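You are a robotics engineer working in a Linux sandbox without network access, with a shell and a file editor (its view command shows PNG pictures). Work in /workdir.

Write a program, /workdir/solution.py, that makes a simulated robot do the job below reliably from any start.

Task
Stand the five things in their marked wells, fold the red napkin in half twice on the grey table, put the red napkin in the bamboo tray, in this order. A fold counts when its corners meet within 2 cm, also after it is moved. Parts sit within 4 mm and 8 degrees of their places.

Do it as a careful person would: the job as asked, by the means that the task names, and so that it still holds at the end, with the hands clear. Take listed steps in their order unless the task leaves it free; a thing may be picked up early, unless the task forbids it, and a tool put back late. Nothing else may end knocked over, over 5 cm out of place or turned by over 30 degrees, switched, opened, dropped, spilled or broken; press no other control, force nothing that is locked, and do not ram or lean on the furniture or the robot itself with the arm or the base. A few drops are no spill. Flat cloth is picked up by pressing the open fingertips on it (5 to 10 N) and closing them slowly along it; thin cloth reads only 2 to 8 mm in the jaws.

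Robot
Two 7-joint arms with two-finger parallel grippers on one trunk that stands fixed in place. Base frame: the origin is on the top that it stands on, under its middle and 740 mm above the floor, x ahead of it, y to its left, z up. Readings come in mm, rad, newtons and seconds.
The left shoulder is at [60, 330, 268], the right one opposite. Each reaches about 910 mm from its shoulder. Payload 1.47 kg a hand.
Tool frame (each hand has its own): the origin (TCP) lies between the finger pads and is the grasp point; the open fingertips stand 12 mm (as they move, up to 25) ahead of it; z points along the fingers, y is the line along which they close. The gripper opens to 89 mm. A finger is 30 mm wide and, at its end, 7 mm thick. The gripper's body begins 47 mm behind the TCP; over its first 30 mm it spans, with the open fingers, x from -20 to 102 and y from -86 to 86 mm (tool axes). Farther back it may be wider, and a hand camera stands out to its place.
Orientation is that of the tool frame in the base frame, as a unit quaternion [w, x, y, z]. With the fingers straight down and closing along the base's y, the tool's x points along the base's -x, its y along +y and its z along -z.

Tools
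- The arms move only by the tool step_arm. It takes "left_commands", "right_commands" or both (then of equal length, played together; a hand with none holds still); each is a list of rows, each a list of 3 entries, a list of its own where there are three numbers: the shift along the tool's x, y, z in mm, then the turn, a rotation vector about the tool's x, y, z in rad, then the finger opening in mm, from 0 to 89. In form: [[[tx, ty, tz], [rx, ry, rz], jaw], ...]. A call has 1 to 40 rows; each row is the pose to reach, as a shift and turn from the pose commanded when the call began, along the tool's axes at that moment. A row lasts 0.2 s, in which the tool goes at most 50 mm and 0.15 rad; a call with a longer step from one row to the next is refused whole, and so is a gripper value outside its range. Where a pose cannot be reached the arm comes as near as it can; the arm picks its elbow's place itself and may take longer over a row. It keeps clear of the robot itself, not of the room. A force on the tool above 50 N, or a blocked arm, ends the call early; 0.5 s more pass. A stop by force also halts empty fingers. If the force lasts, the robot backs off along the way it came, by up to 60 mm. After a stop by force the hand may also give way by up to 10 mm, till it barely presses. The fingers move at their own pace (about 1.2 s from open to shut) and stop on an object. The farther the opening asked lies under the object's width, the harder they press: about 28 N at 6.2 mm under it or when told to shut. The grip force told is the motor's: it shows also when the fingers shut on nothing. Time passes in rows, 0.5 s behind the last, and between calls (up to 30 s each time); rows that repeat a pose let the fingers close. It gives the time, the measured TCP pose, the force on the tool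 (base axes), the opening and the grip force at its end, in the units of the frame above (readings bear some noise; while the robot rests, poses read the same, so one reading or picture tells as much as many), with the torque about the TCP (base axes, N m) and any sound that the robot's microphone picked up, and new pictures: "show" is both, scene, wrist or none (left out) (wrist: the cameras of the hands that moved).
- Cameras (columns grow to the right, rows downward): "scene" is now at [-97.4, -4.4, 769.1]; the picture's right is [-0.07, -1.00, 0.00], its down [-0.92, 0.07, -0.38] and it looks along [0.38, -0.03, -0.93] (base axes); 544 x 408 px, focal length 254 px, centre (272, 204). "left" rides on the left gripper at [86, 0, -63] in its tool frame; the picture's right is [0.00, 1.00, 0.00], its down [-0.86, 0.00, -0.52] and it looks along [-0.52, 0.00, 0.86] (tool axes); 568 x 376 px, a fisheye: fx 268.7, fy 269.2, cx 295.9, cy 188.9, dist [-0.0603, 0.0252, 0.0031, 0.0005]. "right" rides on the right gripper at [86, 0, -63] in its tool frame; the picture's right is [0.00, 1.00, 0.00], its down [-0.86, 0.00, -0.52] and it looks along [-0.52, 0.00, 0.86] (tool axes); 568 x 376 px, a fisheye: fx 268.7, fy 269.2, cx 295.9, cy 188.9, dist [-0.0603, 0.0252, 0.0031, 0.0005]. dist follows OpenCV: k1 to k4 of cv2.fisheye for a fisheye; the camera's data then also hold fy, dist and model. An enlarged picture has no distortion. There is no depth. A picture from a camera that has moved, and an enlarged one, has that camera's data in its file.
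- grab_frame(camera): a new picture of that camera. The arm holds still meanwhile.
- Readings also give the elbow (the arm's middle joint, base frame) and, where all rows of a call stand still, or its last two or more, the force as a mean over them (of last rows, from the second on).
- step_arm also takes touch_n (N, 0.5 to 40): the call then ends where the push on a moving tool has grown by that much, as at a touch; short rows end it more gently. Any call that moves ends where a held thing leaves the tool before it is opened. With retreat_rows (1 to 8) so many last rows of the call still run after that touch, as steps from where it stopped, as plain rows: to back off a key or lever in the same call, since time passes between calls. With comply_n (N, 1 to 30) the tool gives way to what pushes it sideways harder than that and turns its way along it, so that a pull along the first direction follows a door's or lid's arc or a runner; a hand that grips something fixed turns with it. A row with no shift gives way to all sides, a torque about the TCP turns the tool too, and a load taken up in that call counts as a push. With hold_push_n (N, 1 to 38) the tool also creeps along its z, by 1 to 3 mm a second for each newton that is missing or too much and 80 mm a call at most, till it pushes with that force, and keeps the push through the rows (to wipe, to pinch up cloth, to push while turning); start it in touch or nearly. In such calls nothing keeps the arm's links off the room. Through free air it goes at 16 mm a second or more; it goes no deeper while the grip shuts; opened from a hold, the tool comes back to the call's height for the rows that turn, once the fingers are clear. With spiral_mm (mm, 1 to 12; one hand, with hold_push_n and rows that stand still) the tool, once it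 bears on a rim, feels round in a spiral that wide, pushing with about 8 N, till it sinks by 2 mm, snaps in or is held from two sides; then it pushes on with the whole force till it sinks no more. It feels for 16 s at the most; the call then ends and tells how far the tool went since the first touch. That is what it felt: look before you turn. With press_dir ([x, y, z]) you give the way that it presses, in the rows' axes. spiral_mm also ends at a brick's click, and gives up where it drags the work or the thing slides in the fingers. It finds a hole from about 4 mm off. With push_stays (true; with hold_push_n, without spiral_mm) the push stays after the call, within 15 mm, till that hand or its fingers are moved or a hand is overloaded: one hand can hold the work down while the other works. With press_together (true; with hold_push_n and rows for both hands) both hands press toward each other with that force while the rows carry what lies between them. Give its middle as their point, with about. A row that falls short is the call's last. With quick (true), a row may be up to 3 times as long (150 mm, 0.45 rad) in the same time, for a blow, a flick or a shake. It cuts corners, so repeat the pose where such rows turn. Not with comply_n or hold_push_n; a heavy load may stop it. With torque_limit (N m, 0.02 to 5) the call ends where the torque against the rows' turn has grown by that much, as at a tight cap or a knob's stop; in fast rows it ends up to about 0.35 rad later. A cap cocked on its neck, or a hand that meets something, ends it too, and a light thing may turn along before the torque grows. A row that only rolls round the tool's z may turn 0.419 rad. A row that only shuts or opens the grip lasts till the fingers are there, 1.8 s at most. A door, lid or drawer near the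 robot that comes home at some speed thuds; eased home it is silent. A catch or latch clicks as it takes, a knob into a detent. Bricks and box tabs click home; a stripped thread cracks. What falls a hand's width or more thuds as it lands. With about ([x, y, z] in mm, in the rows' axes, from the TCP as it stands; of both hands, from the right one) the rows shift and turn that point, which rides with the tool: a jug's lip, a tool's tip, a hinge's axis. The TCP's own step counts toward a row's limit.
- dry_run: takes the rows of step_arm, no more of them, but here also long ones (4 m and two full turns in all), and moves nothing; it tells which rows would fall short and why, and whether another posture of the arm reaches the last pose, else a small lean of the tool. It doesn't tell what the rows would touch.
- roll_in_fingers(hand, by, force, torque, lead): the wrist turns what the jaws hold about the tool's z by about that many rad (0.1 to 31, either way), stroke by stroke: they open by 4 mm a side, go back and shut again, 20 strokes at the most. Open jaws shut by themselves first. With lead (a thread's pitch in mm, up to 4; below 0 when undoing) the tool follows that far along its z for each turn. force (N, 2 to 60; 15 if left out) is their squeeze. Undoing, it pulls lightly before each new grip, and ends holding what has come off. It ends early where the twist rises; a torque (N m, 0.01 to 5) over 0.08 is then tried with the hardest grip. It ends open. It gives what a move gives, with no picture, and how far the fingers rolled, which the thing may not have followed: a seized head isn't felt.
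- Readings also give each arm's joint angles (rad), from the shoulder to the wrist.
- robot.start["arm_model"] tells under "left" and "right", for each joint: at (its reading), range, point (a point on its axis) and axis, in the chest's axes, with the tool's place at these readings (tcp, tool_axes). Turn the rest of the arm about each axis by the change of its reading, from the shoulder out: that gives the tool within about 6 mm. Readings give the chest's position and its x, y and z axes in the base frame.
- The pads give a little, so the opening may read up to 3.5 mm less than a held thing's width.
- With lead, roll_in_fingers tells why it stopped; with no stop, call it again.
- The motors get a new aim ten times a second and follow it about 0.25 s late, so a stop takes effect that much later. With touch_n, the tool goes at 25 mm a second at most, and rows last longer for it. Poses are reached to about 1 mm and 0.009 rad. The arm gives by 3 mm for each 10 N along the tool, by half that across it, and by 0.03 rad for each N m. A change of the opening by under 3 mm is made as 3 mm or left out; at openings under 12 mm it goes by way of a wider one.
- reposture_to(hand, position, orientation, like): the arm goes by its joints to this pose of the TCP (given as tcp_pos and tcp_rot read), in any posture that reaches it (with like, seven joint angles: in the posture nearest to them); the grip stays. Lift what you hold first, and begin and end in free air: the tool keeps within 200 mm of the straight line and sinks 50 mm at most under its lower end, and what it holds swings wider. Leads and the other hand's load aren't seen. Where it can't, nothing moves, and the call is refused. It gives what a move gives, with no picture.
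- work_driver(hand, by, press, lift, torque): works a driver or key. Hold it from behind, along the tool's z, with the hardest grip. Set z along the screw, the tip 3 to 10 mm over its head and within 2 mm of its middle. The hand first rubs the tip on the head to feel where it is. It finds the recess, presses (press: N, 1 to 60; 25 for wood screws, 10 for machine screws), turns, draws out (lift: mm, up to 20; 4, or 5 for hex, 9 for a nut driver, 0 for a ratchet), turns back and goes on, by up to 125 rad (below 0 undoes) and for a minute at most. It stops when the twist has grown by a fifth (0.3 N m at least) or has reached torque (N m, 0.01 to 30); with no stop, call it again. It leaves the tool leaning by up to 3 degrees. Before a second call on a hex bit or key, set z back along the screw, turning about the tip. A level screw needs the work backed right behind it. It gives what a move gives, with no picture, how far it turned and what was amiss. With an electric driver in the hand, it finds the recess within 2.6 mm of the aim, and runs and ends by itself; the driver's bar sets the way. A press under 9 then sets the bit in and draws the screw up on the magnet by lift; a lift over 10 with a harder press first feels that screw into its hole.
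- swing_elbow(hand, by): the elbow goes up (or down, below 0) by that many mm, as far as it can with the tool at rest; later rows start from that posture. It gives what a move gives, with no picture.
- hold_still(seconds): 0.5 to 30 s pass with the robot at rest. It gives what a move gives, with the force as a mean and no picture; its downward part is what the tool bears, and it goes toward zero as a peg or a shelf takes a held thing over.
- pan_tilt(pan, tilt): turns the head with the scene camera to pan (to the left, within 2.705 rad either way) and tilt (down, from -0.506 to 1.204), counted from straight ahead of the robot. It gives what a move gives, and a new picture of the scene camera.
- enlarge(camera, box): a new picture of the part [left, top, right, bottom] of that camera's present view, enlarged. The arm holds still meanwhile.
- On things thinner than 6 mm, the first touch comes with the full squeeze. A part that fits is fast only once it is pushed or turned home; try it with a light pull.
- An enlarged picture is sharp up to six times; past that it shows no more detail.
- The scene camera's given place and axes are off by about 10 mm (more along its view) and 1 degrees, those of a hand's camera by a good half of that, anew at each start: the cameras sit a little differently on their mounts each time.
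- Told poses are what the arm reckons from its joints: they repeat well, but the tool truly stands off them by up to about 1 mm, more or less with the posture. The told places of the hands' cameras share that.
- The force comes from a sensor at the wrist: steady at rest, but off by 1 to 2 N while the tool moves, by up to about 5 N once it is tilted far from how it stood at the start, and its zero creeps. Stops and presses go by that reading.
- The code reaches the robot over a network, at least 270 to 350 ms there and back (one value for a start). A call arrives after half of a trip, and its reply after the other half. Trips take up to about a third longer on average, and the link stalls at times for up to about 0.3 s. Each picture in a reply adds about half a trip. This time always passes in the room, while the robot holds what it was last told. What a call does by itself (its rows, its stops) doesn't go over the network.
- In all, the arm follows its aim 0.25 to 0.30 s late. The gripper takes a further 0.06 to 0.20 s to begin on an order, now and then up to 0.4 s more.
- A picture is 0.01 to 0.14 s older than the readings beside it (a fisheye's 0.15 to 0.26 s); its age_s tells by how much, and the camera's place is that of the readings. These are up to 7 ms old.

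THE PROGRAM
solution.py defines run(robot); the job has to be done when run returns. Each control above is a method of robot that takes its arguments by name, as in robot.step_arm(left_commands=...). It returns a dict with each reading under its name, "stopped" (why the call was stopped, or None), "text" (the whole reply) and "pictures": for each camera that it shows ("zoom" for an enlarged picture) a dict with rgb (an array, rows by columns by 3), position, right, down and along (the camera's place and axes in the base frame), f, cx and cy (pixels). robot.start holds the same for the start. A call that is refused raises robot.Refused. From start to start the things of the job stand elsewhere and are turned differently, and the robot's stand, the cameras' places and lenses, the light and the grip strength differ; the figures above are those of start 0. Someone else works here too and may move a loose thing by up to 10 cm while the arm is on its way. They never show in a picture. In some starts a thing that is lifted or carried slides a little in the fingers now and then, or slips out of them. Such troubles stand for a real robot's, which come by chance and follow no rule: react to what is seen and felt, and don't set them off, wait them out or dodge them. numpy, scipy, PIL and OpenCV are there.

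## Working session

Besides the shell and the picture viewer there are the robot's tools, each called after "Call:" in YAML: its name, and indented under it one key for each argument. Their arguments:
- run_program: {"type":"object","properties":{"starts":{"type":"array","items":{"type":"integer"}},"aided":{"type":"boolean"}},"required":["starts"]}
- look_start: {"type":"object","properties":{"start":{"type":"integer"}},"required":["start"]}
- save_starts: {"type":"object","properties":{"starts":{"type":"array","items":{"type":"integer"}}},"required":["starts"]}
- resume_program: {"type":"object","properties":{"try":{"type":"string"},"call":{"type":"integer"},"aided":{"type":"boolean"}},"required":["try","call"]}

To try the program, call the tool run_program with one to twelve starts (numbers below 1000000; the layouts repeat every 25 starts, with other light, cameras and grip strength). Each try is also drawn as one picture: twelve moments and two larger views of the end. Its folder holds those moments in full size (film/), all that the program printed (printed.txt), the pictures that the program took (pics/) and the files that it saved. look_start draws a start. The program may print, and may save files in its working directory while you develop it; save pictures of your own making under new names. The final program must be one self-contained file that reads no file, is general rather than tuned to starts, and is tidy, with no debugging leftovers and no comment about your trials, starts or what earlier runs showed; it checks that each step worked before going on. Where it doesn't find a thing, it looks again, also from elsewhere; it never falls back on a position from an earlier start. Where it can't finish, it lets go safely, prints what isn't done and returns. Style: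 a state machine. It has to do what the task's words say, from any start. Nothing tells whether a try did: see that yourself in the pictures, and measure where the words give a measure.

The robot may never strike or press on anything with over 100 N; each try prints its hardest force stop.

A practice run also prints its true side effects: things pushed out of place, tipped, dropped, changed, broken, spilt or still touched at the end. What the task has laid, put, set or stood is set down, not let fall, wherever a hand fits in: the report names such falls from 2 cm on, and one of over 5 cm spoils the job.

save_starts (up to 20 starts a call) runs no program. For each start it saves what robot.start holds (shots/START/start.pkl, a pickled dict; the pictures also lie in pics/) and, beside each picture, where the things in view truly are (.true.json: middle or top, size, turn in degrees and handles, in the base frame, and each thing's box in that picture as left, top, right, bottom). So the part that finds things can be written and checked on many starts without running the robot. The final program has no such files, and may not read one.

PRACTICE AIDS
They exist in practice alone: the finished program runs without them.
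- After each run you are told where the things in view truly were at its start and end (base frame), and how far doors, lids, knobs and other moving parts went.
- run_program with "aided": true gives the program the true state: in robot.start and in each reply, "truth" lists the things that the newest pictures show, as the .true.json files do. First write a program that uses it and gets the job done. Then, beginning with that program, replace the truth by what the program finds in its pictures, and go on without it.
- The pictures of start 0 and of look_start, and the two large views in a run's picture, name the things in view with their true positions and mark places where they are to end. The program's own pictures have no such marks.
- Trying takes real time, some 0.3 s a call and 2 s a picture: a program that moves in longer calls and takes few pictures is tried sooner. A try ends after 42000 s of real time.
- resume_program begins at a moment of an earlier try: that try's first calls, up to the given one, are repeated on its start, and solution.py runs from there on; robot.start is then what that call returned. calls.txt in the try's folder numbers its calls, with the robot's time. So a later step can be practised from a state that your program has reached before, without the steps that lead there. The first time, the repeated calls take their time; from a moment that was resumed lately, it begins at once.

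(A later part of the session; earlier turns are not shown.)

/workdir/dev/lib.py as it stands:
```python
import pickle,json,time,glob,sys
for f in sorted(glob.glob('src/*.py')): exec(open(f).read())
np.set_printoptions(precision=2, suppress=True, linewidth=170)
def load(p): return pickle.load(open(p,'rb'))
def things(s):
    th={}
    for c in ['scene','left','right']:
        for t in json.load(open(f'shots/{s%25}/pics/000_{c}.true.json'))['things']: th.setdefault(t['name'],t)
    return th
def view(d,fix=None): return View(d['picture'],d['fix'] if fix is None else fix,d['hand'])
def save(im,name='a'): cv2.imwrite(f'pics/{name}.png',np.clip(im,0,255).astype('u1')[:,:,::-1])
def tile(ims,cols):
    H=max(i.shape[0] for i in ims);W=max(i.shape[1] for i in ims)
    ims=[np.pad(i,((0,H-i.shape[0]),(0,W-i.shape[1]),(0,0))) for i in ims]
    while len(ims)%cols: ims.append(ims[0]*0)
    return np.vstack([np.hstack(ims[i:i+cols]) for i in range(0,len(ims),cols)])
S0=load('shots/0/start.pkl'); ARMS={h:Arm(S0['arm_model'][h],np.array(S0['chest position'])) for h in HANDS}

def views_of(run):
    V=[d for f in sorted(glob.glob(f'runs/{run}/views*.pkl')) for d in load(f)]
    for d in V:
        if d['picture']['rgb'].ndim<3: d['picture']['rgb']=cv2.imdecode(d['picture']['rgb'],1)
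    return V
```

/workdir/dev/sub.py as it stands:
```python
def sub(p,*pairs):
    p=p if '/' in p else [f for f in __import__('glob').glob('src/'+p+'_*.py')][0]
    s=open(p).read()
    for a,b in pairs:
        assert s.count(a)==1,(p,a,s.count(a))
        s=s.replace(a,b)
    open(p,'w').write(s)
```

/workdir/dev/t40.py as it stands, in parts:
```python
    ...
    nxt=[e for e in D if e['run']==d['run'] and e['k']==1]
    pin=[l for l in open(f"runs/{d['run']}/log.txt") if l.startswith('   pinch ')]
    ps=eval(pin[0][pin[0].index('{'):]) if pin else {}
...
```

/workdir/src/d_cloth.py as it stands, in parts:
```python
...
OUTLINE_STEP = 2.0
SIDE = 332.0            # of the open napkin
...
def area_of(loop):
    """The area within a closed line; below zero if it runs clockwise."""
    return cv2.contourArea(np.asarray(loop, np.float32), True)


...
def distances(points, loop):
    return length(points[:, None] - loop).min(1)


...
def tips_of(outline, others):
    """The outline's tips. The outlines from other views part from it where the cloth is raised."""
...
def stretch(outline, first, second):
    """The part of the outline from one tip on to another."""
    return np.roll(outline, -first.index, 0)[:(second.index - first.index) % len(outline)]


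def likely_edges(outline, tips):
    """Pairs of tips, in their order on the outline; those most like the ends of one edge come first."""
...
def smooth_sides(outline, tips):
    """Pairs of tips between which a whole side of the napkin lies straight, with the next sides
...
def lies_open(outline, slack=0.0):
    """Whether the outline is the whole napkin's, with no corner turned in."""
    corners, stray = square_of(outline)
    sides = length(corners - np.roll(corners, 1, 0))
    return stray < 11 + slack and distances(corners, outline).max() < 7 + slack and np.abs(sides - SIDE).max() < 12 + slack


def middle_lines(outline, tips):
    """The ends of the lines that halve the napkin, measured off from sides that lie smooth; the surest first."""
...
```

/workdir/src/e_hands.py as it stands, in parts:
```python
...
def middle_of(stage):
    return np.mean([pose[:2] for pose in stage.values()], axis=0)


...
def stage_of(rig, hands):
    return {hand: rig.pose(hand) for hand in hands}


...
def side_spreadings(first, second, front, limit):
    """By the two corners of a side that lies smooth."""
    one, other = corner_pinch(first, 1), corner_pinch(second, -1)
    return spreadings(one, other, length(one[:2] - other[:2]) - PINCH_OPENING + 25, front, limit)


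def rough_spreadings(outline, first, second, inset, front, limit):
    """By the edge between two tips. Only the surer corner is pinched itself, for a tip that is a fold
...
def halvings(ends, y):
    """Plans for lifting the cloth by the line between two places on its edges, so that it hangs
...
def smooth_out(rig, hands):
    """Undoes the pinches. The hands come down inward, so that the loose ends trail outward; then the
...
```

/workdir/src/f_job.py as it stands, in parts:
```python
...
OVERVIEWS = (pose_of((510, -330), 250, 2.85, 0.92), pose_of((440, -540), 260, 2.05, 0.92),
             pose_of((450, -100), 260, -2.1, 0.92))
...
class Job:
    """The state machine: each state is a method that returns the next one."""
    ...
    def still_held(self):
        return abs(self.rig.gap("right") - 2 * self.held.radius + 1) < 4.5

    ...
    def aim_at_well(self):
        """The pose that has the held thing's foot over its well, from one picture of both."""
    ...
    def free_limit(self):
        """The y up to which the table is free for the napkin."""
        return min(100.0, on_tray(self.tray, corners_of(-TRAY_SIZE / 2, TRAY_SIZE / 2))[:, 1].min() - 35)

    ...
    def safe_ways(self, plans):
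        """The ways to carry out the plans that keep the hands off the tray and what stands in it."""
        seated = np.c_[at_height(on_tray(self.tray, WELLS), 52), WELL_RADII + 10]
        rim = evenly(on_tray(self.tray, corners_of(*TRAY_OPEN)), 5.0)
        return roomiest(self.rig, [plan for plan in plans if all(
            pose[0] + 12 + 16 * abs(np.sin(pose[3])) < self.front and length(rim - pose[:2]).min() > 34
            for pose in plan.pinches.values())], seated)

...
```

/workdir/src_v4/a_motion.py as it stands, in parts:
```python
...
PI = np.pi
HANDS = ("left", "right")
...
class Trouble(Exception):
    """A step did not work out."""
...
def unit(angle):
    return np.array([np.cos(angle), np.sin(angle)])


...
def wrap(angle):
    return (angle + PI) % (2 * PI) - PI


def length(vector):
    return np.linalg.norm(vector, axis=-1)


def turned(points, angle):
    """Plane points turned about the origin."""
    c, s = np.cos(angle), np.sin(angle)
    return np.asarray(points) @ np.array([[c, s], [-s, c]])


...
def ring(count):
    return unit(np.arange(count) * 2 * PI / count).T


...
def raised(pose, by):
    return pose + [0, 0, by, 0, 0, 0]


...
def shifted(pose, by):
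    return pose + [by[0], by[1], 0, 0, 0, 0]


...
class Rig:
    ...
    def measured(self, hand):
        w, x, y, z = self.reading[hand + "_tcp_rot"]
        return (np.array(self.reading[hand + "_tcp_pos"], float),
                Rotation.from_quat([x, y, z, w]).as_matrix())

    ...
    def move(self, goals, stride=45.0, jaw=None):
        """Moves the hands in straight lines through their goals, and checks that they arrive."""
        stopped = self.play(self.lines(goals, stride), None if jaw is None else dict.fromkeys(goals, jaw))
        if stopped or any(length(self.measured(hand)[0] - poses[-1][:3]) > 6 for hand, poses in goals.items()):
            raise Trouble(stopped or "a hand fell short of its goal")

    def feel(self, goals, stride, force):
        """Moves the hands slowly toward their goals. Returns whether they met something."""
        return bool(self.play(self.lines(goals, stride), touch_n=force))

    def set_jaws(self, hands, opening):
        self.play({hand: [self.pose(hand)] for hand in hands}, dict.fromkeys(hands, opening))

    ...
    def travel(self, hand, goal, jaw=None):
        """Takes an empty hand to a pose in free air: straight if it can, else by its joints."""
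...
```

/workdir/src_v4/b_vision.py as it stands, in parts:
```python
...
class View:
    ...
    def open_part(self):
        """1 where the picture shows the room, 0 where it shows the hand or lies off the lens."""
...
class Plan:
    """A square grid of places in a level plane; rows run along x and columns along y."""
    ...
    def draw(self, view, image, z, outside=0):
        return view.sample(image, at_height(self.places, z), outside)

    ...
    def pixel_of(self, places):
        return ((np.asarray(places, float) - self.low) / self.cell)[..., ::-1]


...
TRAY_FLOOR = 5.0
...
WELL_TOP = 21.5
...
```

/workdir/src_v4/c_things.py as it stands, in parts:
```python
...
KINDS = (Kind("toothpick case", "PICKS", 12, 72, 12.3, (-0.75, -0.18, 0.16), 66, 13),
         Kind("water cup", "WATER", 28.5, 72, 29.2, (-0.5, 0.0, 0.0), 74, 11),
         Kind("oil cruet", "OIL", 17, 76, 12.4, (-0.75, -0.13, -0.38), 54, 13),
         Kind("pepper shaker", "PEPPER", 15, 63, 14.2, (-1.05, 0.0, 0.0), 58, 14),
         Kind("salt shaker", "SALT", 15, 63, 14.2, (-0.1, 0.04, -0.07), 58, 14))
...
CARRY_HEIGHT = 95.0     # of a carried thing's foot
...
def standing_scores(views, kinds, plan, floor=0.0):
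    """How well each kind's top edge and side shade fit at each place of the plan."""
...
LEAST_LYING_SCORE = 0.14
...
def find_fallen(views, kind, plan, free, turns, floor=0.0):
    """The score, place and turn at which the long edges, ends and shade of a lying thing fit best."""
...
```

```bash
cd /workdir && cat > dev/t43.py <<'E'
exec(open('dev/lib.py').read())
D=[d for f in ('057','058','060') for d in load(f'pics/surv{f}.pkl')]
R=[]
for d in D:
    a,o,b=d['outlines']; c=d['true'][:,:2]
    if area_of(o)/SIDE**2>0.9: continue
    tips=tips_of(o,(a,b)); par=(distances(o,a)+distances(o,b))/2
    before,after=o-np.roll(o,6,0),np.roll(o,-6,0)-o
    bend=wrap(np.arctan2(after[:,1],after[:,0])-np.arctan2(before[:,1],before[:,0]))
    rows=[]
    for p in permutations(tips,2):
        if not 170<length(p[0].place-p[1].place)<SIDE+15: continue
        idx=stretch(np.arange(len(o)),*p); run=len(idx)*2; mid=idx[10:-10]
        i,j=[length(c-t.place).argmin() for t in p]; di,dj=[length(c-t.place).min() for t in p]
        good=(i-j)%2==1 and max(di,dj)<56 and min(di,dj)<25 and 215<run<400
        rows.append((good,p[0].trust,p[1].trust,run,par[mid].mean(),np.maximum(-bend[mid],0).sum()/6,np.abs(bend[mid]).sum()/6,i,j,di,dj,length(p[0].place-p[1].place)))
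    if rows: R.append((d['run'],d['k'],np.array(rows,float)))
pickle.dump(R,open('pics/pairs.pkl','wb'))
def ev(name,f):
    out=[]
    for first in (1,0):
        S=[(r,k,x) for r,k,x in R if (k==0)==first and x[:,0].any()]
        out.append(f"{sum(x[f(*x.T[1:7]).argmax(),0] for r,k,x in S):.0f}/{len(S)}")
    print(name,out,[r[:3]+'_'+r.split('start')[1] for r,k,x in R if k==0 and not x[f(*x.T[1:7]).argmax(),0]])
ev('now',lambda a,b,run,par,con,ab:np.sqrt(a*b)*(0.05+1/(1+((run-SIDE)/30)**2)))
for s in (0.3,0.6,1.2): ev(f'con{s}',lambda a,b,run,par,con,ab:np.sqrt(a*b)*(0.05+1/(1+((run-SIDE)/30)**2))/(1+(con/s)**2))
for s in (1,2,3): ev(f'par{s}',lambda a,b,run,par,con,ab:np.sqrt(a*b)*(0.05+1/(1+((run-SIDE)/30)**2))/(1+(par/s)**2))
for w in (30,45,60):
  for m in (332,320):
    ev(f'both{w} {m}',lambda a,b,run,par,con,ab:np.sqrt(a*b)*(0.03+1/(1+((run-m)/w)**2))/(1+(con/0.8)**2+(par/3)**2))
x=np.vstack([x for r,k,x in R if k==0]); print(np.percentile(x[x[:,0]>0][:,1:7],[10,50,90],axis=0)); print(np.percentile(x[(x[:,0]==0)&(abs(x[:,3]-332)<60)][:,1:7],[10,50,90],axis=0))
E
python3 dev/t43.py
```

```text
now ['25/32', '64/112'] ['057_13', '057_7', '058_13', '058_20', '060_38', '060_45', '061_37']
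con0.3 ['30/32', '77/112'] ['057_8', '061_37']
con0.6 ['31/32', '80/112'] ['061_37']
con1.2 ['31/32', '76/112'] ['061_37']
par1 ['31/32', '70/112'] ['060_43']
par2 ['31/32', '72/112'] ['060_43']
par3 ['30/32', '71/112'] ['060_43', '061_37']
both30 332 ['31/32', '76/112'] ['061_37']
both30 320 ['31/32', '78/112'] ['061_37']
both45 332 ['31/32', '79/112'] ['061_37']
both45 320 ['31/32', '78/112'] ['061_37']
both60 332 ['31/32', '77/112'] ['061_37']
both60 320 ['30/32', '80/112'] ['057_8', '061_37']
[[  0.06   0.09 274.2    1.85   0.25   2.1 ]
 [  0.16   0.61 320.     2.63   0.64   3.44]
 [  0.51   0.8  369.6    6.16   3.24   6.9 ]]
[[  0.05   0.04 286.     3.09   1.56   4.74]
 [  0.12   0.13 326.     6.04   3.19   7.78]
 [  0.61   0.37 373.4    8.94   4.9   10.65]]
```

```bash
cd /workdir && cut -c1-170 runs/060_start35/log.txt | grep -v "top \|feel" | tail -42; grep -n "left the tool\|slid" runs/060_start*/calls.log | cut -c1-260 | grep -v "left_commands" | head -20
```

```text
STATE pick 95.5 call 49
STATE carry 107.8 call 56
Trouble: stopped in row 6 (right hand): the held thing left the tool; the commanded pose is now the measured one
STATE recover 109.6 call 57
STATE locate_tray 113.1 call 59
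STATE measure_wells 117.6 call 62
STATE survey_things 136.0 call 71
STATE pick 166.3 call 89
STATE carry 203.4 call 107
Trouble: stopped in row 4 (right hand): the held thing left the tool; the commanded pose is now the measured one
STATE recover 205.0 call 108
STATE locate_tray 207.8 call 110
STATE measure_wells 212.7 call 113
STATE survey_things 231.0 call 122
STATE pick 261.0 call 140
STATE carry 277.7 call 146
STATE place 283.2 call 147
STATE check_seat 295.4 call 154
STATE survey_things 297.9 call 157
STATE survey_things 314.2 call 166
STATE pick 344.4 call 184
STATE carry 380.1 call 202
STATE place 384.9 call 203
STATE check_seat 397.1 call 210
STATE survey_things 399.6 call 213
STATE survey_things 415.7 call 222
STATE pick 444.6 call 240
STATE carry 482.9 call 261
STATE place 487.7 call 262
STATE check_seat 499.7 call 269
STATE survey_things 502.2 call 272
STATE survey_things 518.3 call 281
STATE pick 547.5 call 299
Trouble: there is no way to grip a thing
STATE recover 573.1 call 313
STATE locate_tray 576.1 call 315
STATE measure_wells 580.0 call 318
STATE survey_things 598.2 call 327
STATE stand_up 628.3 call 345
Trouble: the fallen water cup is not where it was seen
STATE recover 641.4 call 351
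Not done: the water cup is not in its well; the napkin is not folded twice; the napkin is not in the tray.
runs/060_start35/calls.log:58:57 step_arm {'right_commands': 20} real 309 t=109.6 |r [310.5, -230.7, 169.2] F[0.1, -0.4, 0.1] gap 48.6 gf 0.1 stopped in row 6 (right hand): the held thing left the tool; the commanded pose is now the measured one
runs/060_start35/calls.log:59:      > stopped in row 6 (right hand): the held thing left the tool; the commanded pose is now the measured one
runs/060_start35/calls.log:122:108 step_arm {'right_commands': 23} real 634 t=205.0 |r [420.0, -368.9, 147.0] F[0.0, -0.7, 0.8] gap 25.6 gf 0.0 stopped in row 4 (right hand): the held thing left the tool; the commanded pose is now the measured one
runs/060_start35/calls.log:123:      > stopped in row 4 (right hand): the held thing left the tool; the commanded pose is now the measured one
runs/060_start39/calls.log:114:111 step_arm {'right_commands': 18} real 666 t=209.6 |r [328.4, -316.4, 152.8] F[-1.6, 0.7, 1.5] gap 22.1 gf 0.1 stopped in row 5 (right hand): the held thing left the tool; the commanded pose is now the measured one
runs/060_start39/calls.log:115:      > stopped in row 5 (right hand): the held thing left the tool; the commanded pose is now the measured one
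runs/060_start41/calls.log:114:111 step_arm {'right_commands': 22} real 665 t=200.7 |r [419.1, -305.8, 152.8] F[-0.2, 0.0, 0.6] gap 21.6 gf 0.0 stopped in row 7 (right hand): the held thing left the tool; the commanded pose is now the measured one
runs/060_start41/calls.log:115:      > stopped in row 7 (right hand): the held thing left the tool; the commanded pose is now the measured one
runs/060_start43/calls.log:114:111 step_arm {'right_commands': 23} real 663 t=201.8 |r [453.6, -380.7, 153.1] F[-0.4, -0.4, 0.5] gap 21.4 gf 0.3 stopped in row 5 (right hand): the held thing left the tool; the commanded pose is now the measured one
runs/060_start43/calls.log:115:      > stopped in row 5 (right hand): the held thing left the tool; the commanded pose is now the measured one
```

```bash
cd /workdir && cat > dev/t44.py <<'E'
exec(open('dev/lib.py').read())
V=views_of('060_start35'); ims=[]
for d in V:
    if d['n']>326:
        t=[t for t in d['truth'] or [] if t['name']=='water cup']
        print(d['n'],d['tag'],d['hand'][0].round(),t[:1] if d is V[-1] else '')
        im=np.ascontiguousarray(d['picture']['rgb']); cv2.putText(im,str(d['n']),(3,14),0,0.5,(255,255,0),1); ims.append(im)
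save(tile(ims[:3]+ims[-3:],3))
views=[view(d) for d in V if 326<d['n']<346]; kind=KINDS[1]
plan=Plan((40,-560),(540,395),2.0)
r=find_fallen(views,kind,plan,1.0,np.radians(np.arange(0,180,12))); print(r)
for d in V:
    if d['tag']=='stand_up':
        for turn in (r[2],r[2]+PI): print(find_fallen([view(d)],kind,Plan(r[1]-70,r[1]+71,2.0),1.0,turn+np.radians(np.arange(-20,21,5))))
for k in (71,122,166,222,281,327):
    vs=[view(d) for d in V if k<d['n']<k+19 and d['tag']=='survey_things']; s=standing_scores(vs,[kind],plan)[kind]; print(k,len(vs),s.max().round(2),plan.places.reshape(-1,2)[s.argmax()],find_fallen(vs,kind,plan,1.0,np.radians(np.arange(0,180,12))))
E
python3 dev/t44.py; sed -n '/^346 /,/^351 /p' runs/060_start35/calls.log | cut -c1-200
```

```text
327 measure_wells [292. 231. 170.] 
330 survey_things [ 510. -329.  250.] 
333 survey_things [ 440. -539.  260.] 
336 survey_things [ 450. -100.  260.] 
339 survey_things [ 322. -201.  315.] 
342 survey_things [451. -80. 322.] 
345 survey_things [323. 100. 315.] 
350 stand_up [ 249. -282.  124.] [{'name': 'water cup', 'centre': [215.0, -279.0, 28.0], 'size': [58.0, 57.0, 72.0], 'yaw': 86.0, 'tilt': 88, 'foot_top_z': [-8.0, 64.0]}]
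346 reposture_to {'hand': 'right', 'position': [248.9488118772456, -282.0145076604771, 169.98655107252068]} real 1922 t=635.3 |r [248.7, -282.1, 170.5] F[0.5, -0.4, -0.2] gap 89.0 gf 0.0 None
347 step_arm {'right_commands': 1} real 1925 t=636.9 |r [248.7, -282.3, 170.5] F[0.5, -0.3, -0.3] gap 76.8 gf 0.0 None
348 step_arm {'right_commands': 2} real 1927 t=638.2 |r [248.5, -282.2, 123.3] F[0.1, -0.5, -0.1] gap 76.8 gf 0.1 None
349 hold_still {'seconds': 0.5} real 1930 t=639.6  None
350 grab_frame {'camera': 'right'} real 1932
351 step_arm {'right_commands': 2} real 1935 t=641.4 |r [249.0, -282.4, 170.4] F[-0.1, -0.8, -0.5] gap 76.8 gf 0.1 NoneTraceback (most recent call last):
  File "/workdir/dev/t44.py", line 11, in <module>
    r=find_fallen(views,kind,plan,1.0,np.radians(np.arange(0,180,12))); print(r)
  File "<string>", line 173, in find_fallen
  File "<string>", line 39, in shades_of
    return _quantile_unchecked(
        a, q, axis, out, overwrite_input, method, keepdims, weights)
    return _ureduce(a,
                    func=_quantile_ureduce_func,
    ...<5 lines>...
                    overwrite_input=overwrite_input,
                    method=method)
    r = func(a, **kwargs)
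    result = _quantile(arr,
                       quantiles=q,
    ...<2 lines>...
                       out=out,
                       weights=wgt)
    slices_having_nans = np.isnan(arr[-1, ...])
                                  ~~~^^^^^^^^^
IndexError: index -1 is out of bounds for axis 0 with size 0
```

View /workdir/pics/a.png

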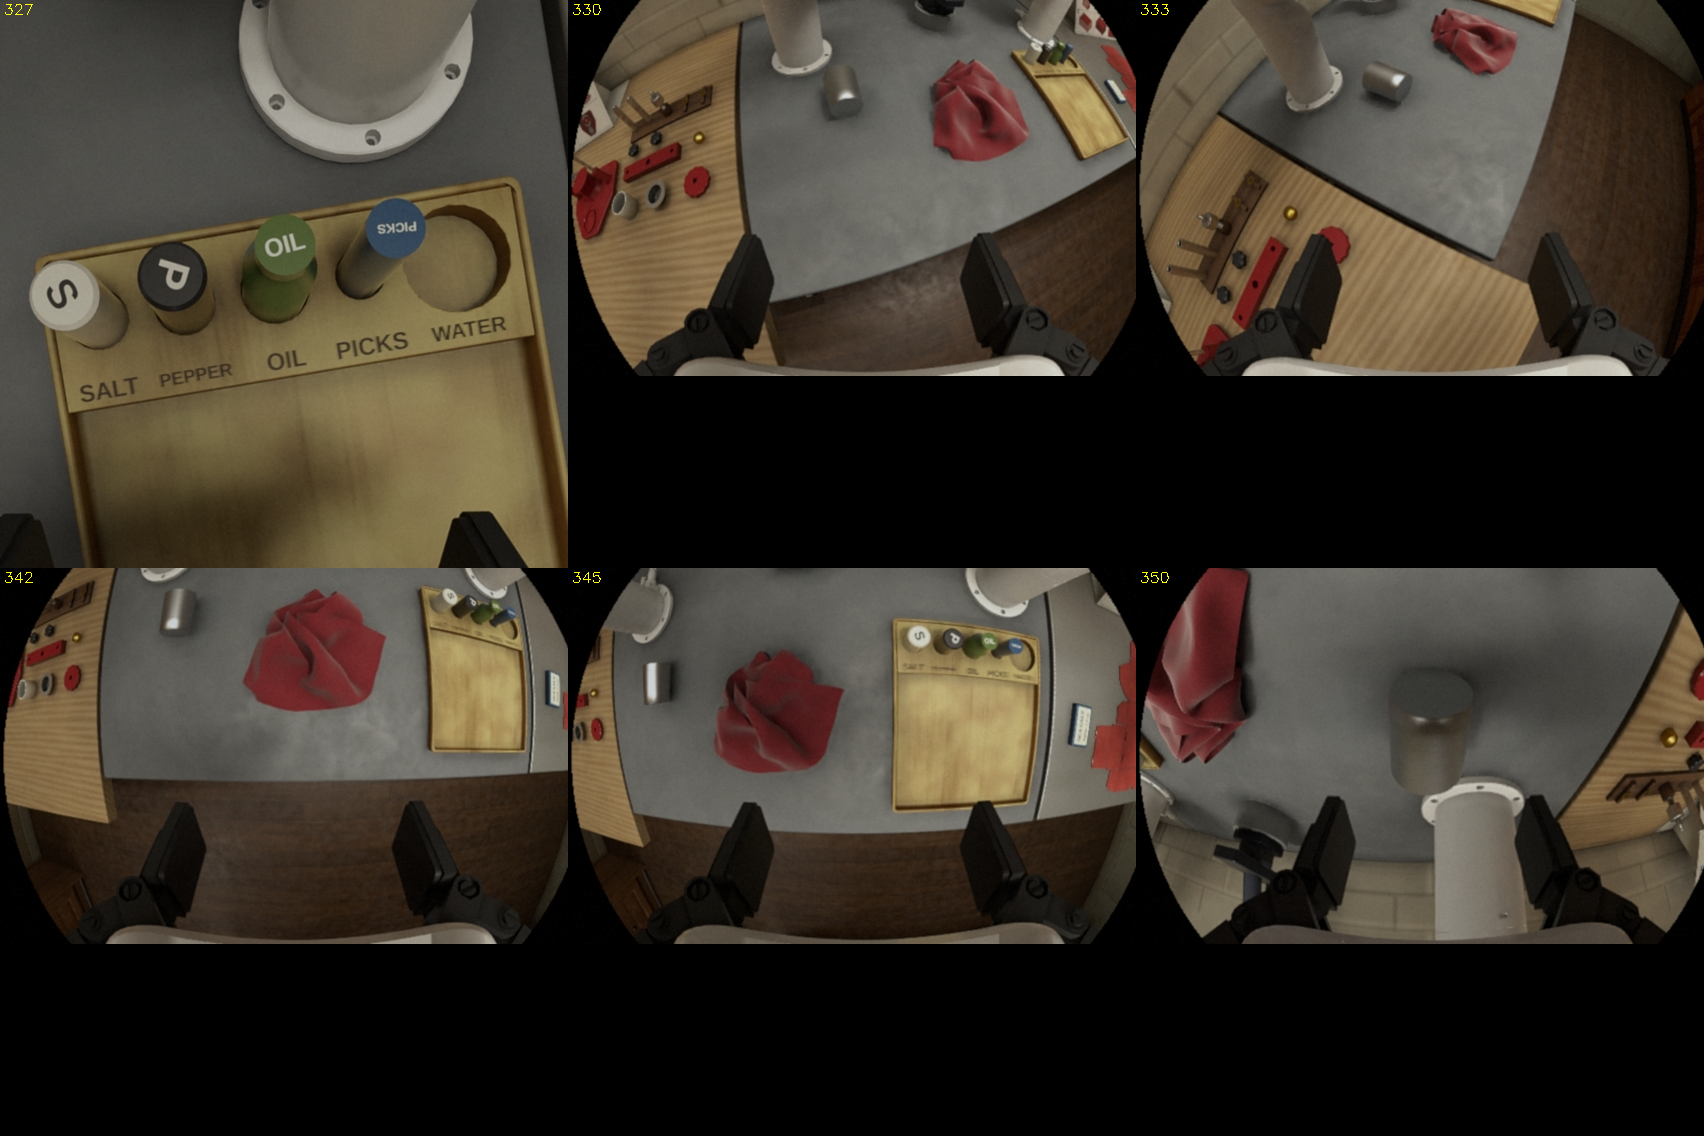

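```bash
cd /workdir && sed -i "s/if 326<d\['n'\]<346\]/if 327<d['n']<346]/" dev/t44.py && cat >> dev/t44.py <<'E'
for d in V:
    if d['tag']=='survey_things' and d['n'] in (74,125,169,225,284,330):
        print(d['n'],[(t['name'],t['centre'],t.get('tilt')) for t in d['truth'] if t['name'] in ('water cup','oil cruet')])
E
python3 dev/t44.py | tail -17; sed -n '/^300 /,/^313 /p' runs/060_start35/calls.log | cut -c1-160 | head -8;  sed -n '/^90 /,/^107 /p' runs/060_start35/calls.log | cut -c1-160 | head -12
```

```text
345 survey_things [323. 100. 315.] 
350 stand_up [ 249. -282.  124.] [{'name': 'water cup', 'centre': [215.0, -279.0, 28.0], 'size': [58.0, 57.0, 72.0], 'yaw': 86.0, 'tilt': 88, 'foot_top_z': [-8.0, 64.0]}]
(np.float64(0.14013420948448682), array([ 216., -282.]), np.float64(0.0))
(np.float64(0.12181328333779662), array([ 218., -350.]), np.float64(-0.3490658503988659))
(np.float64(0.12181328333779678), array([ 218., -350.]), np.float64(2.792526803190927))
71 6 0.19 [ 46. -22.] (np.float64(0.13642981469077323), array([ 216., -282.]), np.float64(0.0))
122 6 0.21 [ 46. -22.] (np.float64(0.13700810245978384), array([ 216., -282.]), np.float64(0.0))
166 6 0.2 [ 46. -22.] (np.float64(0.13481647933213237), array([ 216., -282.]), np.float64(0.0))
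222 6 0.2 [ 46. -24.] (np.float64(0.13415598136408066), array([ 216., -282.]), np.float64(0.0))
281 6 0.22 [ 48. -22.] (np.float64(0.1416208419968107), array([ 216., -282.]), np.float64(0.0))
327 6 0.21 [ 46. -22.] (np.float64(0.14013420948448682), array([ 216., -282.]), np.float64(0.0))
74 [('oil cruet', [424.0, -378.0, 38.0], 0), ('water cup', [215.0, -279.0, 28.0], 88)]
125 [('oil cruet', [426.0, -381.0, 38.0], 0), ('water cup', [215.0, -279.0, 28.0], 88)]
169 [('oil cruet', [188.0, 264.0, 43.0], 0), ('water cup', [215.0, -279.0, 28.0], 88)]
225 [('oil cruet', [188.0, 264.0, 43.0], 0), ('water cup', [215.0, -279.0, 28.0], 88)]
284 [('oil cruet', [188.0, 264.0, 43.0], 0), ('water cup', [215.0, -279.0, 28.0], 88)]
330 [('oil cruet', [188.0, 264.0, 43.0], 0), ('water cup', [215.0, -279.0, 28.0], 88)]
300 step_arm {'right_commands': 7} real 1701 t=553.2 |r [109.5, 182.0, 160.9] F[0.3, -0.6, -0.6] gap 76.8 gf 0.1 None
      > right hand out of reach, approached as far as the arm can: row 7 (row 7: the arm would meet the other arm; short by 35.0 mm and 0.052 rad)
301 step_arm {'right_commands': 2} real 1708 t=555.6 |r [109.0, 183.2, 161.1] F[0.0, -0.4, -0.4] gap 76.8 gf 0.1 None
      > right hand out of reach, approached as far as the arm can: row 1 (row 1: the arm would meet the other arm; short by 19.0 mm and 0.07 rad)
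302 step_arm {'right_commands': 2} real 1712 t=557.2 |r [108.0, 183.3, 160.9] F[-0.3, -0.4, -0.5] gap 76.8 gf 0.1 None
      > right hand out of reach, approached as far as the arm can: row 1 (row 1: the arm would meet the other arm; short by 16.0 mm and 0.07 rad)
303 step_arm {'right_commands': 3} real 1717 t=558.8 |r [108.1, 183.3, 160.8] F[-0.1, -0.5, -0.5] gap 76.8 gf 0.0 None
      > right hand out of reach, approached as far as the arm can: row 1 (row 1: the arm would meet the other arm; short by 13.0 mm and 0.105 rad)
90 step_arm {'right_commands': 7} real 501 t=173.7 |r [109.4, 183.3, 160.4] F[0.0, -0.9, -0.1] gap 76.8 gf 0.1 None
      > right hand out of reach, approached as far as the arm can: row 7 (row 7: the arm would meet the other arm; short by 33.0 mm and 0.052 rad)
91 step_arm {'right_commands': 2} real 508 t=175.3 |r [109.8, 183.2, 160.8] F[0.2, -1.0, -0.1] gap 76.8 gf 0.0 None
      > right hand out of reach, approached as far as the arm can: row 1 (row 1: the arm would meet the other arm; short by 18.0 mm and 0.07 rad)
92 step_arm {'right_commands': 2} real 514 t=176.8 |r [109.8, 183.2, 160.8] F[0.1, -0.9, -0.3] gap 76.8 gf 0.1 None
      > right hand out of reach, approached as far as the arm can: row 1 (row 1: the arm would meet the other arm; short by 16.0 mm and 0.07 rad)
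93 step_arm {'right_commands': 3} real 520 t=178.3 |r [109.8, 183.2, 160.8] F[0.1, -0.9, -0.1] gap 76.8 gf 0.1 None
      > right hand out of reach, approached as far as the arm can: row 1 (row 1: the arm would meet the other arm; short by 13.0 mm and 0.087 rad)
94 step_arm {'right_commands': 3} real 526 t=179.8 |r [109.8, 183.2, 160.8] F[0.3, -0.8, 0.0] gap 76.8 gf 0.2 None
      > right hand out of reach, approached as far as the arm can: row 1 (row 1: the arm would meet the other arm; short by 11.0 mm and 0.105 rad)
95 step_arm {'right_commands': 4} real 530 t=181.4 |r [109.8, 183.2, 160.8] F[0.3, -1.0, -0.2] gap 76.8 gf 0.0 None
      > right hand out of reach, approached as far as the arm can: row 1 (row 1: the arm would meet the other arm; short by 11.0 mm and 0.105 rad)
```

```bash
cd /workdir && cat > dev/t45.py <<'E'
exec(open('dev/lib.py').read())
import os
for run in sorted(os.path.basename(d) for d in glob.glob('runs/060*')):
    V=views_of(run); groups=[]; last=-9
    for d in V:
        if d['tag']=='survey_things':
            if d['n']-last>5 or length(d['hand'][0]-OVERVIEWS[0][:3])<9: groups.append([])
            groups[-1].append(d); last=d['n']
    for g in groups:
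        if g is not groups[0] and (len(g)<6 or run.endswith('35') and g is not groups[-1]): continue
        T={t['name']:t for d in g for t in d['truth']}; ty=T['bamboo tray']['centre'][1]
        plan=Plan((40,-560),(540,ty+125 if len(g)>3 else 60),2.0); vs=[view(d) for d in g]
        free=np.all([length(plan.places-p)>r for p,r in (((0,0),120),((60,330),75),((60,-330),75),*[(t['centre'][:2],38) for n,t in T.items() if n in [k.name for k in KINDS] and t['centre'][1]>100])],axis=0)
        S=standing_scores(vs,KINDS,plan); s=''
        others=np.all([length(plan.places-T[k.name]['centre'][:2])>45 for k in KINDS],axis=0)
        for k in KINDS:
            near=length(plan.places-T[k.name]['centre'][:2])<6; f=S[k]*free*others
            s+=f" | {k.label[:3]} {(S[k]*near*free).max():.2f} f{f.max():.2f}"+(str(plan.places.reshape(-1,2)[f.argmax()].astype(int)) if f.max()>0.14 else '')
            if len(g)>3: l=find_fallen(vs,k,plan,free,np.radians(np.arange(0,180,12))); s+=f" L{l[0]:.2f}"+(str(l[1].astype(int)) if l[0]>0.1 else '')
        print(run[-2:],len(g),s,flush=True)
E
timeout 500 python3 dev/t45.py
```

```text
Traceback (most recent call last):
  File "/workdir/dev/t45.py", line 11, in <module>
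    T={t['name']:t for d in g for t in d['truth']}; ty=T['bamboo tray']['centre'][1]
                                                       ~^^^^^^^^^^^^^^^
KeyError: 'bamboo tray'
```

```bash
cd /workdir && grep -n "top\|feel\|STATE p\|Trouble" runs/060_start46/log.txt | head -30 | cut -c1-150; grep -h "top WATER 95" runs/060*/log.txt runs/058*/log.txt| tr '\n' ' '; cat dev/vw.py | head -20
```

```text
4:STATE pick 44.3 call 22
5:   top PICKS 0.0 [ 0.21 -0.95]
7:STATE place 62.6 call 30
8:   top PICKS 95.0 [1.45 0.38]
9:   feel True [([195.5, 296.4, 70.6], 3.6, [0.1, 0.4, 0.4])]
11:   top PICKS 5.0 [-0.21  0.74]
13:STATE pick 92.9 call 49
14:   top WATER 0.0 [-0.72  1.71]
16:STATE place 111.4 call 57
17:   top WATER 95.0 [ 3.35 -1.17]
18:   feel True [([191.3, 350.4, 93.2], 18.2, [0.1, 0.5, 0.1])]
19:   feel True [([193.6, 349.7, 88.7], 13.7, [0.3, 0.7, 0.4])]
20:   feel True [([193.0, 351.3, 89.0], 14.0, [0.3, 0.3, 0.4])]
21:   feel True [([189.9, 352.1, 93.2], 18.2, [0.3, 0.3, 0.0])]
22:   feel True [([189.4, 349.6, 93.0], 18.0, [0.1, 0.3, 0.3])]
23:   feel True [([190.5, 348.4, 93.2], 18.2, [0.1, 0.4, 0.3])]
24:   feel True [([192.5, 347.8, 92.5], 17.5, [0.2, 0.4, 0.2])]
25:Trouble: the water cup does not go into its well
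27:Trouble: an elbow would meet the wall
29:Trouble: an elbow would meet the wall
31:Trouble: an elbow would meet the wall
33:Trouble: an elbow would meet the wall
35:Trouble: an elbow would meet the wall
37:Trouble: an elbow would meet the wall
   top WATER 95.0 [ 0.75 -0.1 ]    top WATER 95.0 [0.99 0.1 ]    top WATER 95.0 [ 0.1  -0.59]    top WATER 95.0 [1.4  0.11]    top WATER 95.0 [0.97 0.47]    top WATER 95.0 [ 1.56 -0.7 ]    top WATER 95.0 [ 2.21 -0.05]    top WATER 95.0 [0.8  0.67]    top WATER 95.0 [ 1.24 -0.05]    top WATER 95.0 [ 0.71 -0.48]    top WATER 95.0 [ 3.35 -1.17]    top WATER 95.0 [1.84 0.03]    top WATER 95.0 [ 1.3  -0.02]    top WATER 95.0 [2.67 0.03]    top WATER 95.0 [ 1.13 -0.34]    top WATER 95.0 [ 2.22 -1.54]    top WATER 95.0 [ 0.96 -0.78]    top WATER 95.0 [1.44 0.12]    top WATER 95.0 [1.55 0.23]    top WATER 95.0 [ 1.51 -0.16]    top WATER 95.0 [1.17 0.28]    top WATER 95.0 [ 2.43 -0.47]    top WATER 95.0 [ 2.05 -0.69] """vw.py RUN[:tagfilter] ... : tiles saved views"""
import sys
exec(open('dev/lib.py').read())
ims=[]; cols=4; W=320
for a in sys.argv[1:]:
    if a.startswith("w="): W=int(a[2:])
for a in sys.argv[1:]:
    if a.startswith('cols='): cols=int(a[5:]); continue
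    if a.startswith('w='): W=int(a[2:]); continue
    run,*f=a.split(':')
    for d in views_of(run):
        if f and not any(x==d['tag'] or x==str(d['n']) for x in f): continue
        im=np.ascontiguousarray(d['picture']['rgb']).astype('u1'); im=cv2.resize(im,(W,int(im.shape[0]*W/im.shape[1])),interpolation=cv2.INTER_AREA)
        im=(255*(im/255.)**0.7).astype('u1')
        cv2.putText(im,f"{run.replace('_start',' s')} {d['n']} {d['tag']}",(3,12),0,0.4,(255,255,0),1); ims.append(im)
save(tile(ims,cols))
```

```bash
cd /workdir && sed -i "s/T={t\['name'\]:t for d in g for t in d\['truth'\]}; ty=T\['bamboo tray'\]\['centre'\]\[1\]/T={t['name']:t for d in V if d['n']<=g[-1]['n'] for t in d['truth']}; ty=T['bamboo tray']['centre'][1]/" dev/t45.py && timeout 570 python3 dev/t45.py
```

```text
35 3  | PIC 0.23 f0.07 | WAT 0.42 f0.09 | OIL 0.29 f0.08 | PEP 0.32 f0.08 | SAL 0.57 f0.10
35 6  | PIC 0.00 f0.06 L0.05 | WAT 0.03 f0.15[ 46 198] L0.14[ 216 -282] | OIL 0.00 f0.05 L0.06 | PEP 0.00 f0.11 L0.06 | SAL 0.00 f0.13 L0.08
36 3  | PIC 0.32 f0.07 | WAT 0.52 f0.10 | OIL 0.27 f0.08 | PEP 0.28 f0.08 | SAL 0.57 f0.13
37 3  | PIC 0.33 f0.07 | WAT 0.51 f0.11 | OIL 0.31 f0.08 | PEP 0.30 f0.06 | SAL 0.52 f0.13
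38 3  | PIC 0.38 f0.07 | WAT 0.26 f0.10 | OIL 0.20 f0.08 | PEP 0.37 f0.09 | SAL 0.55 f0.10
39 3  | PIC 0.37 f0.07 | WAT 0.52 f0.12 | OIL 0.22 f0.11 | PEP 0.46 f0.08 | SAL 0.60 f0.14[432  -4]
39 6  | PIC 0.00 f0.09 L0.05 | WAT 0.00 f0.10 L0.10 | OIL 0.00 f0.10 L0.08 | PEP 0.45 f0.08 L0.08 | SAL 0.60 f0.11 L0.08
40 3  | PIC 0.29 f0.09 | WAT 0.55 f0.14 | OIL 0.28 f0.11 | PEP 0.45 f0.09 | SAL 0.36 f0.14
41 3  | PIC 0.27 f0.07 | WAT 0.27 f0.09 | OIL 0.25 f0.07 | PEP 0.30 f0.09 | SAL 0.57 f0.12
41 6  | PIC 0.00 f0.08 L0.14[ 410 -436] | WAT 0.00 f0.18[ 48 194] L0.09 | OIL 0.00 f0.07 L0.08 | PEP 0.03 f0.10 L0.24[ 408 -436] | SAL 0.47 f0.13 L0.20[ 408 -436]
41 6  | PIC 0.00 f0.09 L0.07 | WAT 0.00 f0.18[ 48 196] L0.08 | OIL 0.00 f0.07 L0.07 | PEP 0.37 f0.11 L0.08 | SAL 0.46 f0.14[ 46 220] L0.09
42 3  | PIC 0.28 f0.07 | WAT 0.26 f0.11 | OIL 0.29 f0.08 | PEP 0.36 f0.08 | SAL 0.41 f0.12
43 3  | PIC 0.36 f0.07 | WAT 0.56 f0.12 | OIL 0.31 f0.07 | PEP 0.26 f0.09 | SAL 0.52 f0.12
43 6  | PIC 0.00 f0.06 L0.15[ 414 -424] | WAT 0.00 f0.16[ 46 198] L0.08 | OIL 0.00 f0.07 L0.07 | PEP 0.03 f0.13 L0.19[ 418 -424] | SAL 0.57 f0.14[ 48 220] L0.17[ 418 -450]
43 6  | PIC 0.00 f0.06 L0.07 | WAT 0.00 f0.15[ 46 196] L0.08 | OIL 0.00 f0.07 L0.07 | PEP 0.39 f0.10 L0.08 | SAL 0.55 f0.13 L0.13[476  -8]
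44 3  | PIC 0.28 f0.07 | WAT 0.51 f0.10 | OIL 0.23 f0.07 | PEP 0.27 f0.07 | SAL 0.52 f0.11
45 3  | PIC 0.31 f0.07 | WAT 0.47 f0.09 | OIL 0.29 f0.07 | PEP 0.35 f0.07 | SAL 0.54 f0.11
46 3  | PIC 0.39 f0.07 | WAT 0.50 f0.11 | OIL 0.28 f0.07 | PEP 0.42 f0.08 | SAL 0.57 f0.11
```

```bash
cd /workdir && python3 - <<'E'
import sys; sys.path.insert(0,'dev')
from sub import sub
sub('d',
('''def tips_of(outline, others):
    """The outline's tips. The outlines from other views part from it where the cloth is raised."""
    before, after = outline - np.roll(outline, 10, 0), np.roll(outline, -10, 0) - outline
    bend = wrap(np.arctan2(after[:, 1], after[:, 0]) - np.arctan2(before[:, 1], before[:, 0]))
    tips = []
''','''def bends_of(outline, span):
    """How far the outline turns to the left at each point, between chords of that many steps."""
    before, after = outline - np.roll(outline, span, 0), np.roll(outline, -span, 0) - outline
    return wrap(np.arctan2(after[:, 1], after[:, 0]) - np.arctan2(before[:, 1], before[:, 0]))


def tips_of(outline, others):
    """The outline's tips. The outlines from other views part from it where the cloth is raised."""
    bend, tips = bends_of(outline, 10), []
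'''),
('''those most like the ends of one edge come first."""
    def likeness(pair):
        run = len(stretch(outline, *pair)) * OUTLINE_STEP
        return np.sqrt(pair[0].trust * pair[1].trust) * (0.05 + 1 / (1 + ((run - SIDE) / 30) ** 2))
''','''those most like the ends of one edge come first:
    sure tips, a side's length apart, with no notch between them."""
    def likeness(pair):
        bends = stretch(bends_of(outline, 6), *pair)
        misfit, notches = len(bends) * OUTLINE_STEP - SIDE, np.maximum(-bends[10:-10], 0).sum() / 6
        return (np.sqrt(pair[0].trust * pair[1].trust) * (0.05 + 1 / (1 + (misfit / 30) ** 2))
                / (1 + (notches / 0.6) ** 2))
'''),
('''    return stray < 11 + slack and distances(corners, outline).max() < 7 + slack and np.abs(sides - SIDE).max() < 12 + slack
''','''    return max(stray - 1.5, distances(corners, outline).max(), np.abs(sides - SIDE).max() - 1.5) < 9.5 + slack
'''))
sub('c',
('''    samples = table.draw(view, shades, 0)[table.draw(view, view.open_part(), 0) > 0.99]
''','''    seen = table.draw(view, view.open_part(), 0) > 0.99
    samples = table.draw(view, shades, 0)[seen] if seen.any() else shades.reshape(-1, 3)
'''),
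('LEAST_LYING_SCORE = 0.14','LEAST_LYING_SCORE = 0.11'))
sub('f',
('''        self.folds = 0
        self.turned''','''        self.last_hold = np.zeros(2)    # where the hands last let go of the napkin
        self.repeats = 0                # how often in a row they have held that side
        self.folds = 0
        self.turned'''),
('''        """Stands the held thing where it was taken from."""''','''        """Stands the held thing where it was taken from or, if there is no way there, where the hand is."""'''),
('''        lifted = raised(pose, max(0.0, way[0][2] - pose[2]))
        by_the_middle = [way[1]] if pose[1] > way[1][1] else []
        rig.move({"right": [lifted, *by_the_middle, way[0], raised(self.grip, 30)]}, 30)
        rig.feel({"right": [raised(self.grip, -8)]}, 3, 3)
''','''        by_the_middle = [way[1]] if pose[1] > way[1][1] else []
        try:
            rig.move({"right": [raised(pose, max(0.0, way[0][2] - pose[2]))]}, 30)
            for stop in (*by_the_middle, way[0]):
                rig.travel("right", raised(stop, 40))
            rig.move({"right": [raised(self.grip, 30)]}, 30)
        except Trouble as trouble:
            print("Trouble:", trouble)
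        pose = rig.pose("right")
        rig.feel({"right": [raised(pose, self.grip[2] - 8 - pose[2])]}, 3, 3)
'''),
('''((0, 0), 120), *[(arm.foot, 75) for arm in self.rig.arms.values()],''','''((0, 0), 120), (self.rig.arms["left"].foot, 145), (self.rig.arms["right"].foot, 75),'''),
('LEAST_LYING_SCORE + 0.04 * (not missing)','LEAST_LYING_SCORE + 0.07 * (not missing)'),
('''            score, seen, heading = find_fallen([view], kind, Plan(place - 70, place + 71, 2.0), 1.0,
                                               heading + np.radians(np.arange(-20, 21, 5)), floor)
            along, across = turned(seen - place, -heading)
            if score < LEAST_LYING_SCORE / 2 or abs(along) > 22 or abs(across) > 15:
                raise Trouble(f"the fallen {kind.name} is not where it was seen")
            seen = seen - 0.7 * along * unit(heading)
''','''            plan = Plan(place - 70, place + 71, 2.0)
            near = np.all(np.abs(turned(plan.places - place, -heading)) < (22, 12), axis=-1)
            score, *closer = find_fallen([view], kind, plan, near, heading + np.radians(np.arange(-20, 21, 5)), floor)
            seen, heading = closer if score > LEAST_LYING_SCORE else (place, heading)
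            seen = seen - 0.7 * turned(seen - place, -heading)[0] * unit(heading)
'''),
('''    def place(self):
        """Lowers the thing by touch; where it meets the rim, it is tried a little to each side."""
        rig, kind, above = self.rig, self.held, self.aim_at_well()
        low = raised(above, WELL_TOP + 8 - CARRY_HEIGHT)
        seat = raised(above, TRAY_FLOOR - CARRY_HEIGHT)
        rig.move({"right": [above, raised(low, 10)]}, 25)
        for offset in ((0, 0), *(2.0 * ring(6))):
            rig.move({"right": [shifted(low, offset)]}, 5)
            rig.feel({"right": [raised(shifted(seat, offset), -4)]}, 2.5, 3)
            if not self.still_held():
                raise Trouble(f"the {kind.name} has left the fingers")
            if rig.measured("right")[0][2] - seat[2] < 8:
                rig.set_jaws(["right"], 2 * kind.radius + 12)
                rig.move({"right": [shifted(above, offset)]}, 25)
                return self.check_seat
            rig.move({"right": [shifted(low, offset)]}, 10)
        raise Trouble(f"the {kind.name} does not go into its well")
''','''    def lower_to(self, seat):
        """Lowers the held thing by touch, more firmly once it has entered its well. Returns what is lacking."""
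        for force in (3, 9):
            self.rig.feel({"right": [raised(seat, -4)]}, 2.5, force)
            if not self.still_held():
                raise Trouble(f"the {self.held.name} has left the fingers")
            lacking = self.rig.measured("right")[0][2] - seat[2]
            if not SEATED < lacking < WELL_TOP - TRAY_FLOOR - 4.5:
                break
        return lacking

    def place(self):
        """Stands the thing in its well; where it meets the rim, it is tried round the spot where it sank farthest."""
        rig, kind, above = self.rig, self.held, self.aim_at_well()
        low = raised(above, WELL_TOP + 8 - CARRY_HEIGHT)
        rig.move({"right": [above, raised(low, 10)]}, 25)
        best, least, offsets = np.zeros(2), np.inf, [np.zeros(2)]
        while offsets:
            offset = offsets.pop(0)
            rig.move({"right": [shifted(low, offset)]}, 5)
            lacking = self.lower_to(raised(shifted(above, offset), TRAY_FLOOR - CARRY_HEIGHT))
            if lacking < SEATED:
                rig.set_jaws(["right"], 2 * kind.radius + 12)
                rig.move({"right": [shifted(above, offset)]}, 25)
                return self.check_seat
            rig.move({"right": [shifted(low, offset)]}, 10)
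            if lacking < least - 2:
                least, offsets = lacking, [*(offset + 2.0 * ring(6)), *(offset + 4.2 * ring(10))]
        raise Trouble(f"the {kind.name} does not go into its well")
'''),
('''        best, least, offsets = np.zeros(2), np.inf, [np.zeros(2)]''','''        least, offsets = np.inf, [np.zeros(2)]'''),
('MOST_TROUBLES = 14\n','SEATED = 8.0                    # a thing that stops no higher than this over its seat is in its well\nMOST_TROUBLES = 14\n'),
('length(rim - pose[:2]).min() > 34','length(rim - pose[:2]).min() > 42'),
('''        """By a smooth side, over the table's edge if it can be; or else by what seems an edge; where
        that has not helped for a while, with one hand."""
        outline, table = self.outline, (self.front, self.free_limit())
        plans = [(stray + 7 * (plan.course.way != PI), plan) for stray, *pair in smooth_sides(outline, self.tips)
                 for plan in side_spreadings(*pair, *table)]
        for _, plan in sorted(plans, key=lambda entry: entry[0]):
            yield from self.safe_ways([plan])[:2]
        if len(self.areas) % 4 or max(self.areas[-2:]) > 0.55 * SIDE ** 2:
            for pair, inset in product(likely_edges(outline, self.tips)[:6], (95, 75, 55)):
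                yield from self.safe_ways(rough_spreadings(outline, *pair, inset, *table))[:1]
''','''        """By a smooth side, over the table's edge if it can be; or else by what seems an edge; where
        that has not helped for a while, with one hand. A side that was just held would keep its flaws."""
        outline, table = self.outline, (self.front, self.free_limit())
        plans = [(stray + 7 * (plan.course.way != PI) + 20 * self.times_held(plan), plan)
                 for stray, *pair in smooth_sides(outline, self.tips)
                 for plan in side_spreadings(*pair, *table) if self.times_held(plan) < 2]
        for _, plan in sorted(plans, key=lambda entry: entry[0]):
            yield from self.safe_ways([plan])[:2]
        if len(self.areas) % 4 or max(self.areas[-2:]) > 0.55 * SIDE ** 2:
            for pair, inset in product(likely_edges(outline, self.tips)[:7], (55, 80)):
                plans = rough_spreadings(outline, *pair, inset, *table)
                yield from self.safe_ways(plan for plan in plans if not self.times_held(plan))[:1]
'''),
('''    def ways_to_spread(self):''','''    def times_held(self, plan):
        return self.repeats * (length(middle_of(plan.pinches) - self.last_hold) < 70)

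    def ways_to_spread(self):'''),
('''        smooth_out(rig, plan.pinches)
''','''        self.repeats, self.last_hold = self.times_held(plan) + 1, middle_of(stage_of(rig, plan.pinches))
        smooth_out(rig, plan.pinches)
'''),
('''        rig.set_jaws(HANDS, 26)
''','''        self.repeats, self.last_hold = 2, middle_of(stage_of(rig, HANDS))
        rig.set_jaws(HANDS, 26)
'''),
)
E
cat > dev/t46.py <<'E'
# offline: which spread is planned for each surveyed state, given the last hold
exec(open('dev/lib.py').read())
class Fake:
    start=S0; Refused=RuntimeError
ims=[]; P=Plan((110,-330),(530,130),2.4)
for d in [d for f in ('057','058','060') for d in load(f'pics/surv{f}.pkl')]:
    if not eval(sys.argv[1]): continue
    s=int(d['run'].split('start')[1]); job=Job(Fake()); job.front=500.6; job.tray=np.array([300.5,things(s)['bamboo tray']['centre'][1] if 'bamboo tray' in things(s) else 270,0.])
    pin=[l for l in open(f"runs/{d['run']}/log.txt") if l.startswith('   pinch ')]
    if d['k'] and d['k']<=len(pin):
        job.repeats=1; job.last_hold=np.array([165,job.free_limit()-166]) if 'edge' in pin[d['k']-1] else np.array([325,job.free_limit()-25])
    a,o,b=d['outlines']; job.outline=o; job.tips=tips_of(o,(a,b)); job.areas=[area_of(o)]; t0=time.time()
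    if lies_open(o): plan=next((w for e in middle_lines(o,job.tips) for w in job.safe_ways(halvings(e,job.free_limit()-205))),None); what='fold'
    else: plan=next(job.ways_to_spread(),None); what='one' if plan and len(plan.pinches)==1 else 'none' if not plan else ('edge' if plan.course.way==PI else 'y+' if plan.course.way>0 else 'y-')+('F' if any(1 for _,*p in smooth_sides(o,job.tips) for q in side_spreadings(*p,job.front,job.free_limit()) if q.widest==plan.widest) else 'R')
    v=view(d['view']); im=np.ascontiguousarray(np.clip(P.draw(v,v.rgb,1.0)[::-1,::-1]*1.25,0,255)); px=lambda p:tuple(int(a) for a in (np.array(im.shape[1::-1])-1-P.pixel_of(p[:2])))
    if plan:
        for h,p in plan.pinches.items():
            u=22*unit(p[3]+PI/2); cv2.line(im,px(p[:2]-u),px(p[:2]+u),(0,255,255) if h=='left' else (255,255,255),2)
    for c in d['true']: cv2.circle(im,px(c),2,(0,255,0),-1)
    cv2.putText(im,f"{s} {d['k']} {what}",(2,12),0,0.4,(255,255,0),1); ims.append(im)
save(tile(ims,9),sys.argv[2] if sys.argv[2:] else 'a')
E
(timeout 560 python3 dev/t46.py "d['k']==0 and not d['run'].startswith('061') and not (d['run'][:3]=='058' and int(d['run'][9:]) in (13,14,15,16,17,19,20))" b &  timeout 560 python3 dev/t46.py "d['run'][:3]=='060' and d['k'] in (1,2,3) and area_of(d['outlines'][1])>0.55*SIDE**2" c; wait); python3 -c "
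import cv2,numpy as np
cv2.imwrite('pics/a.png',np.vstack([cv2.imread('pics/b.png'),cv2.imread('pics/c.png')]))"
```

```text
(no output)
```

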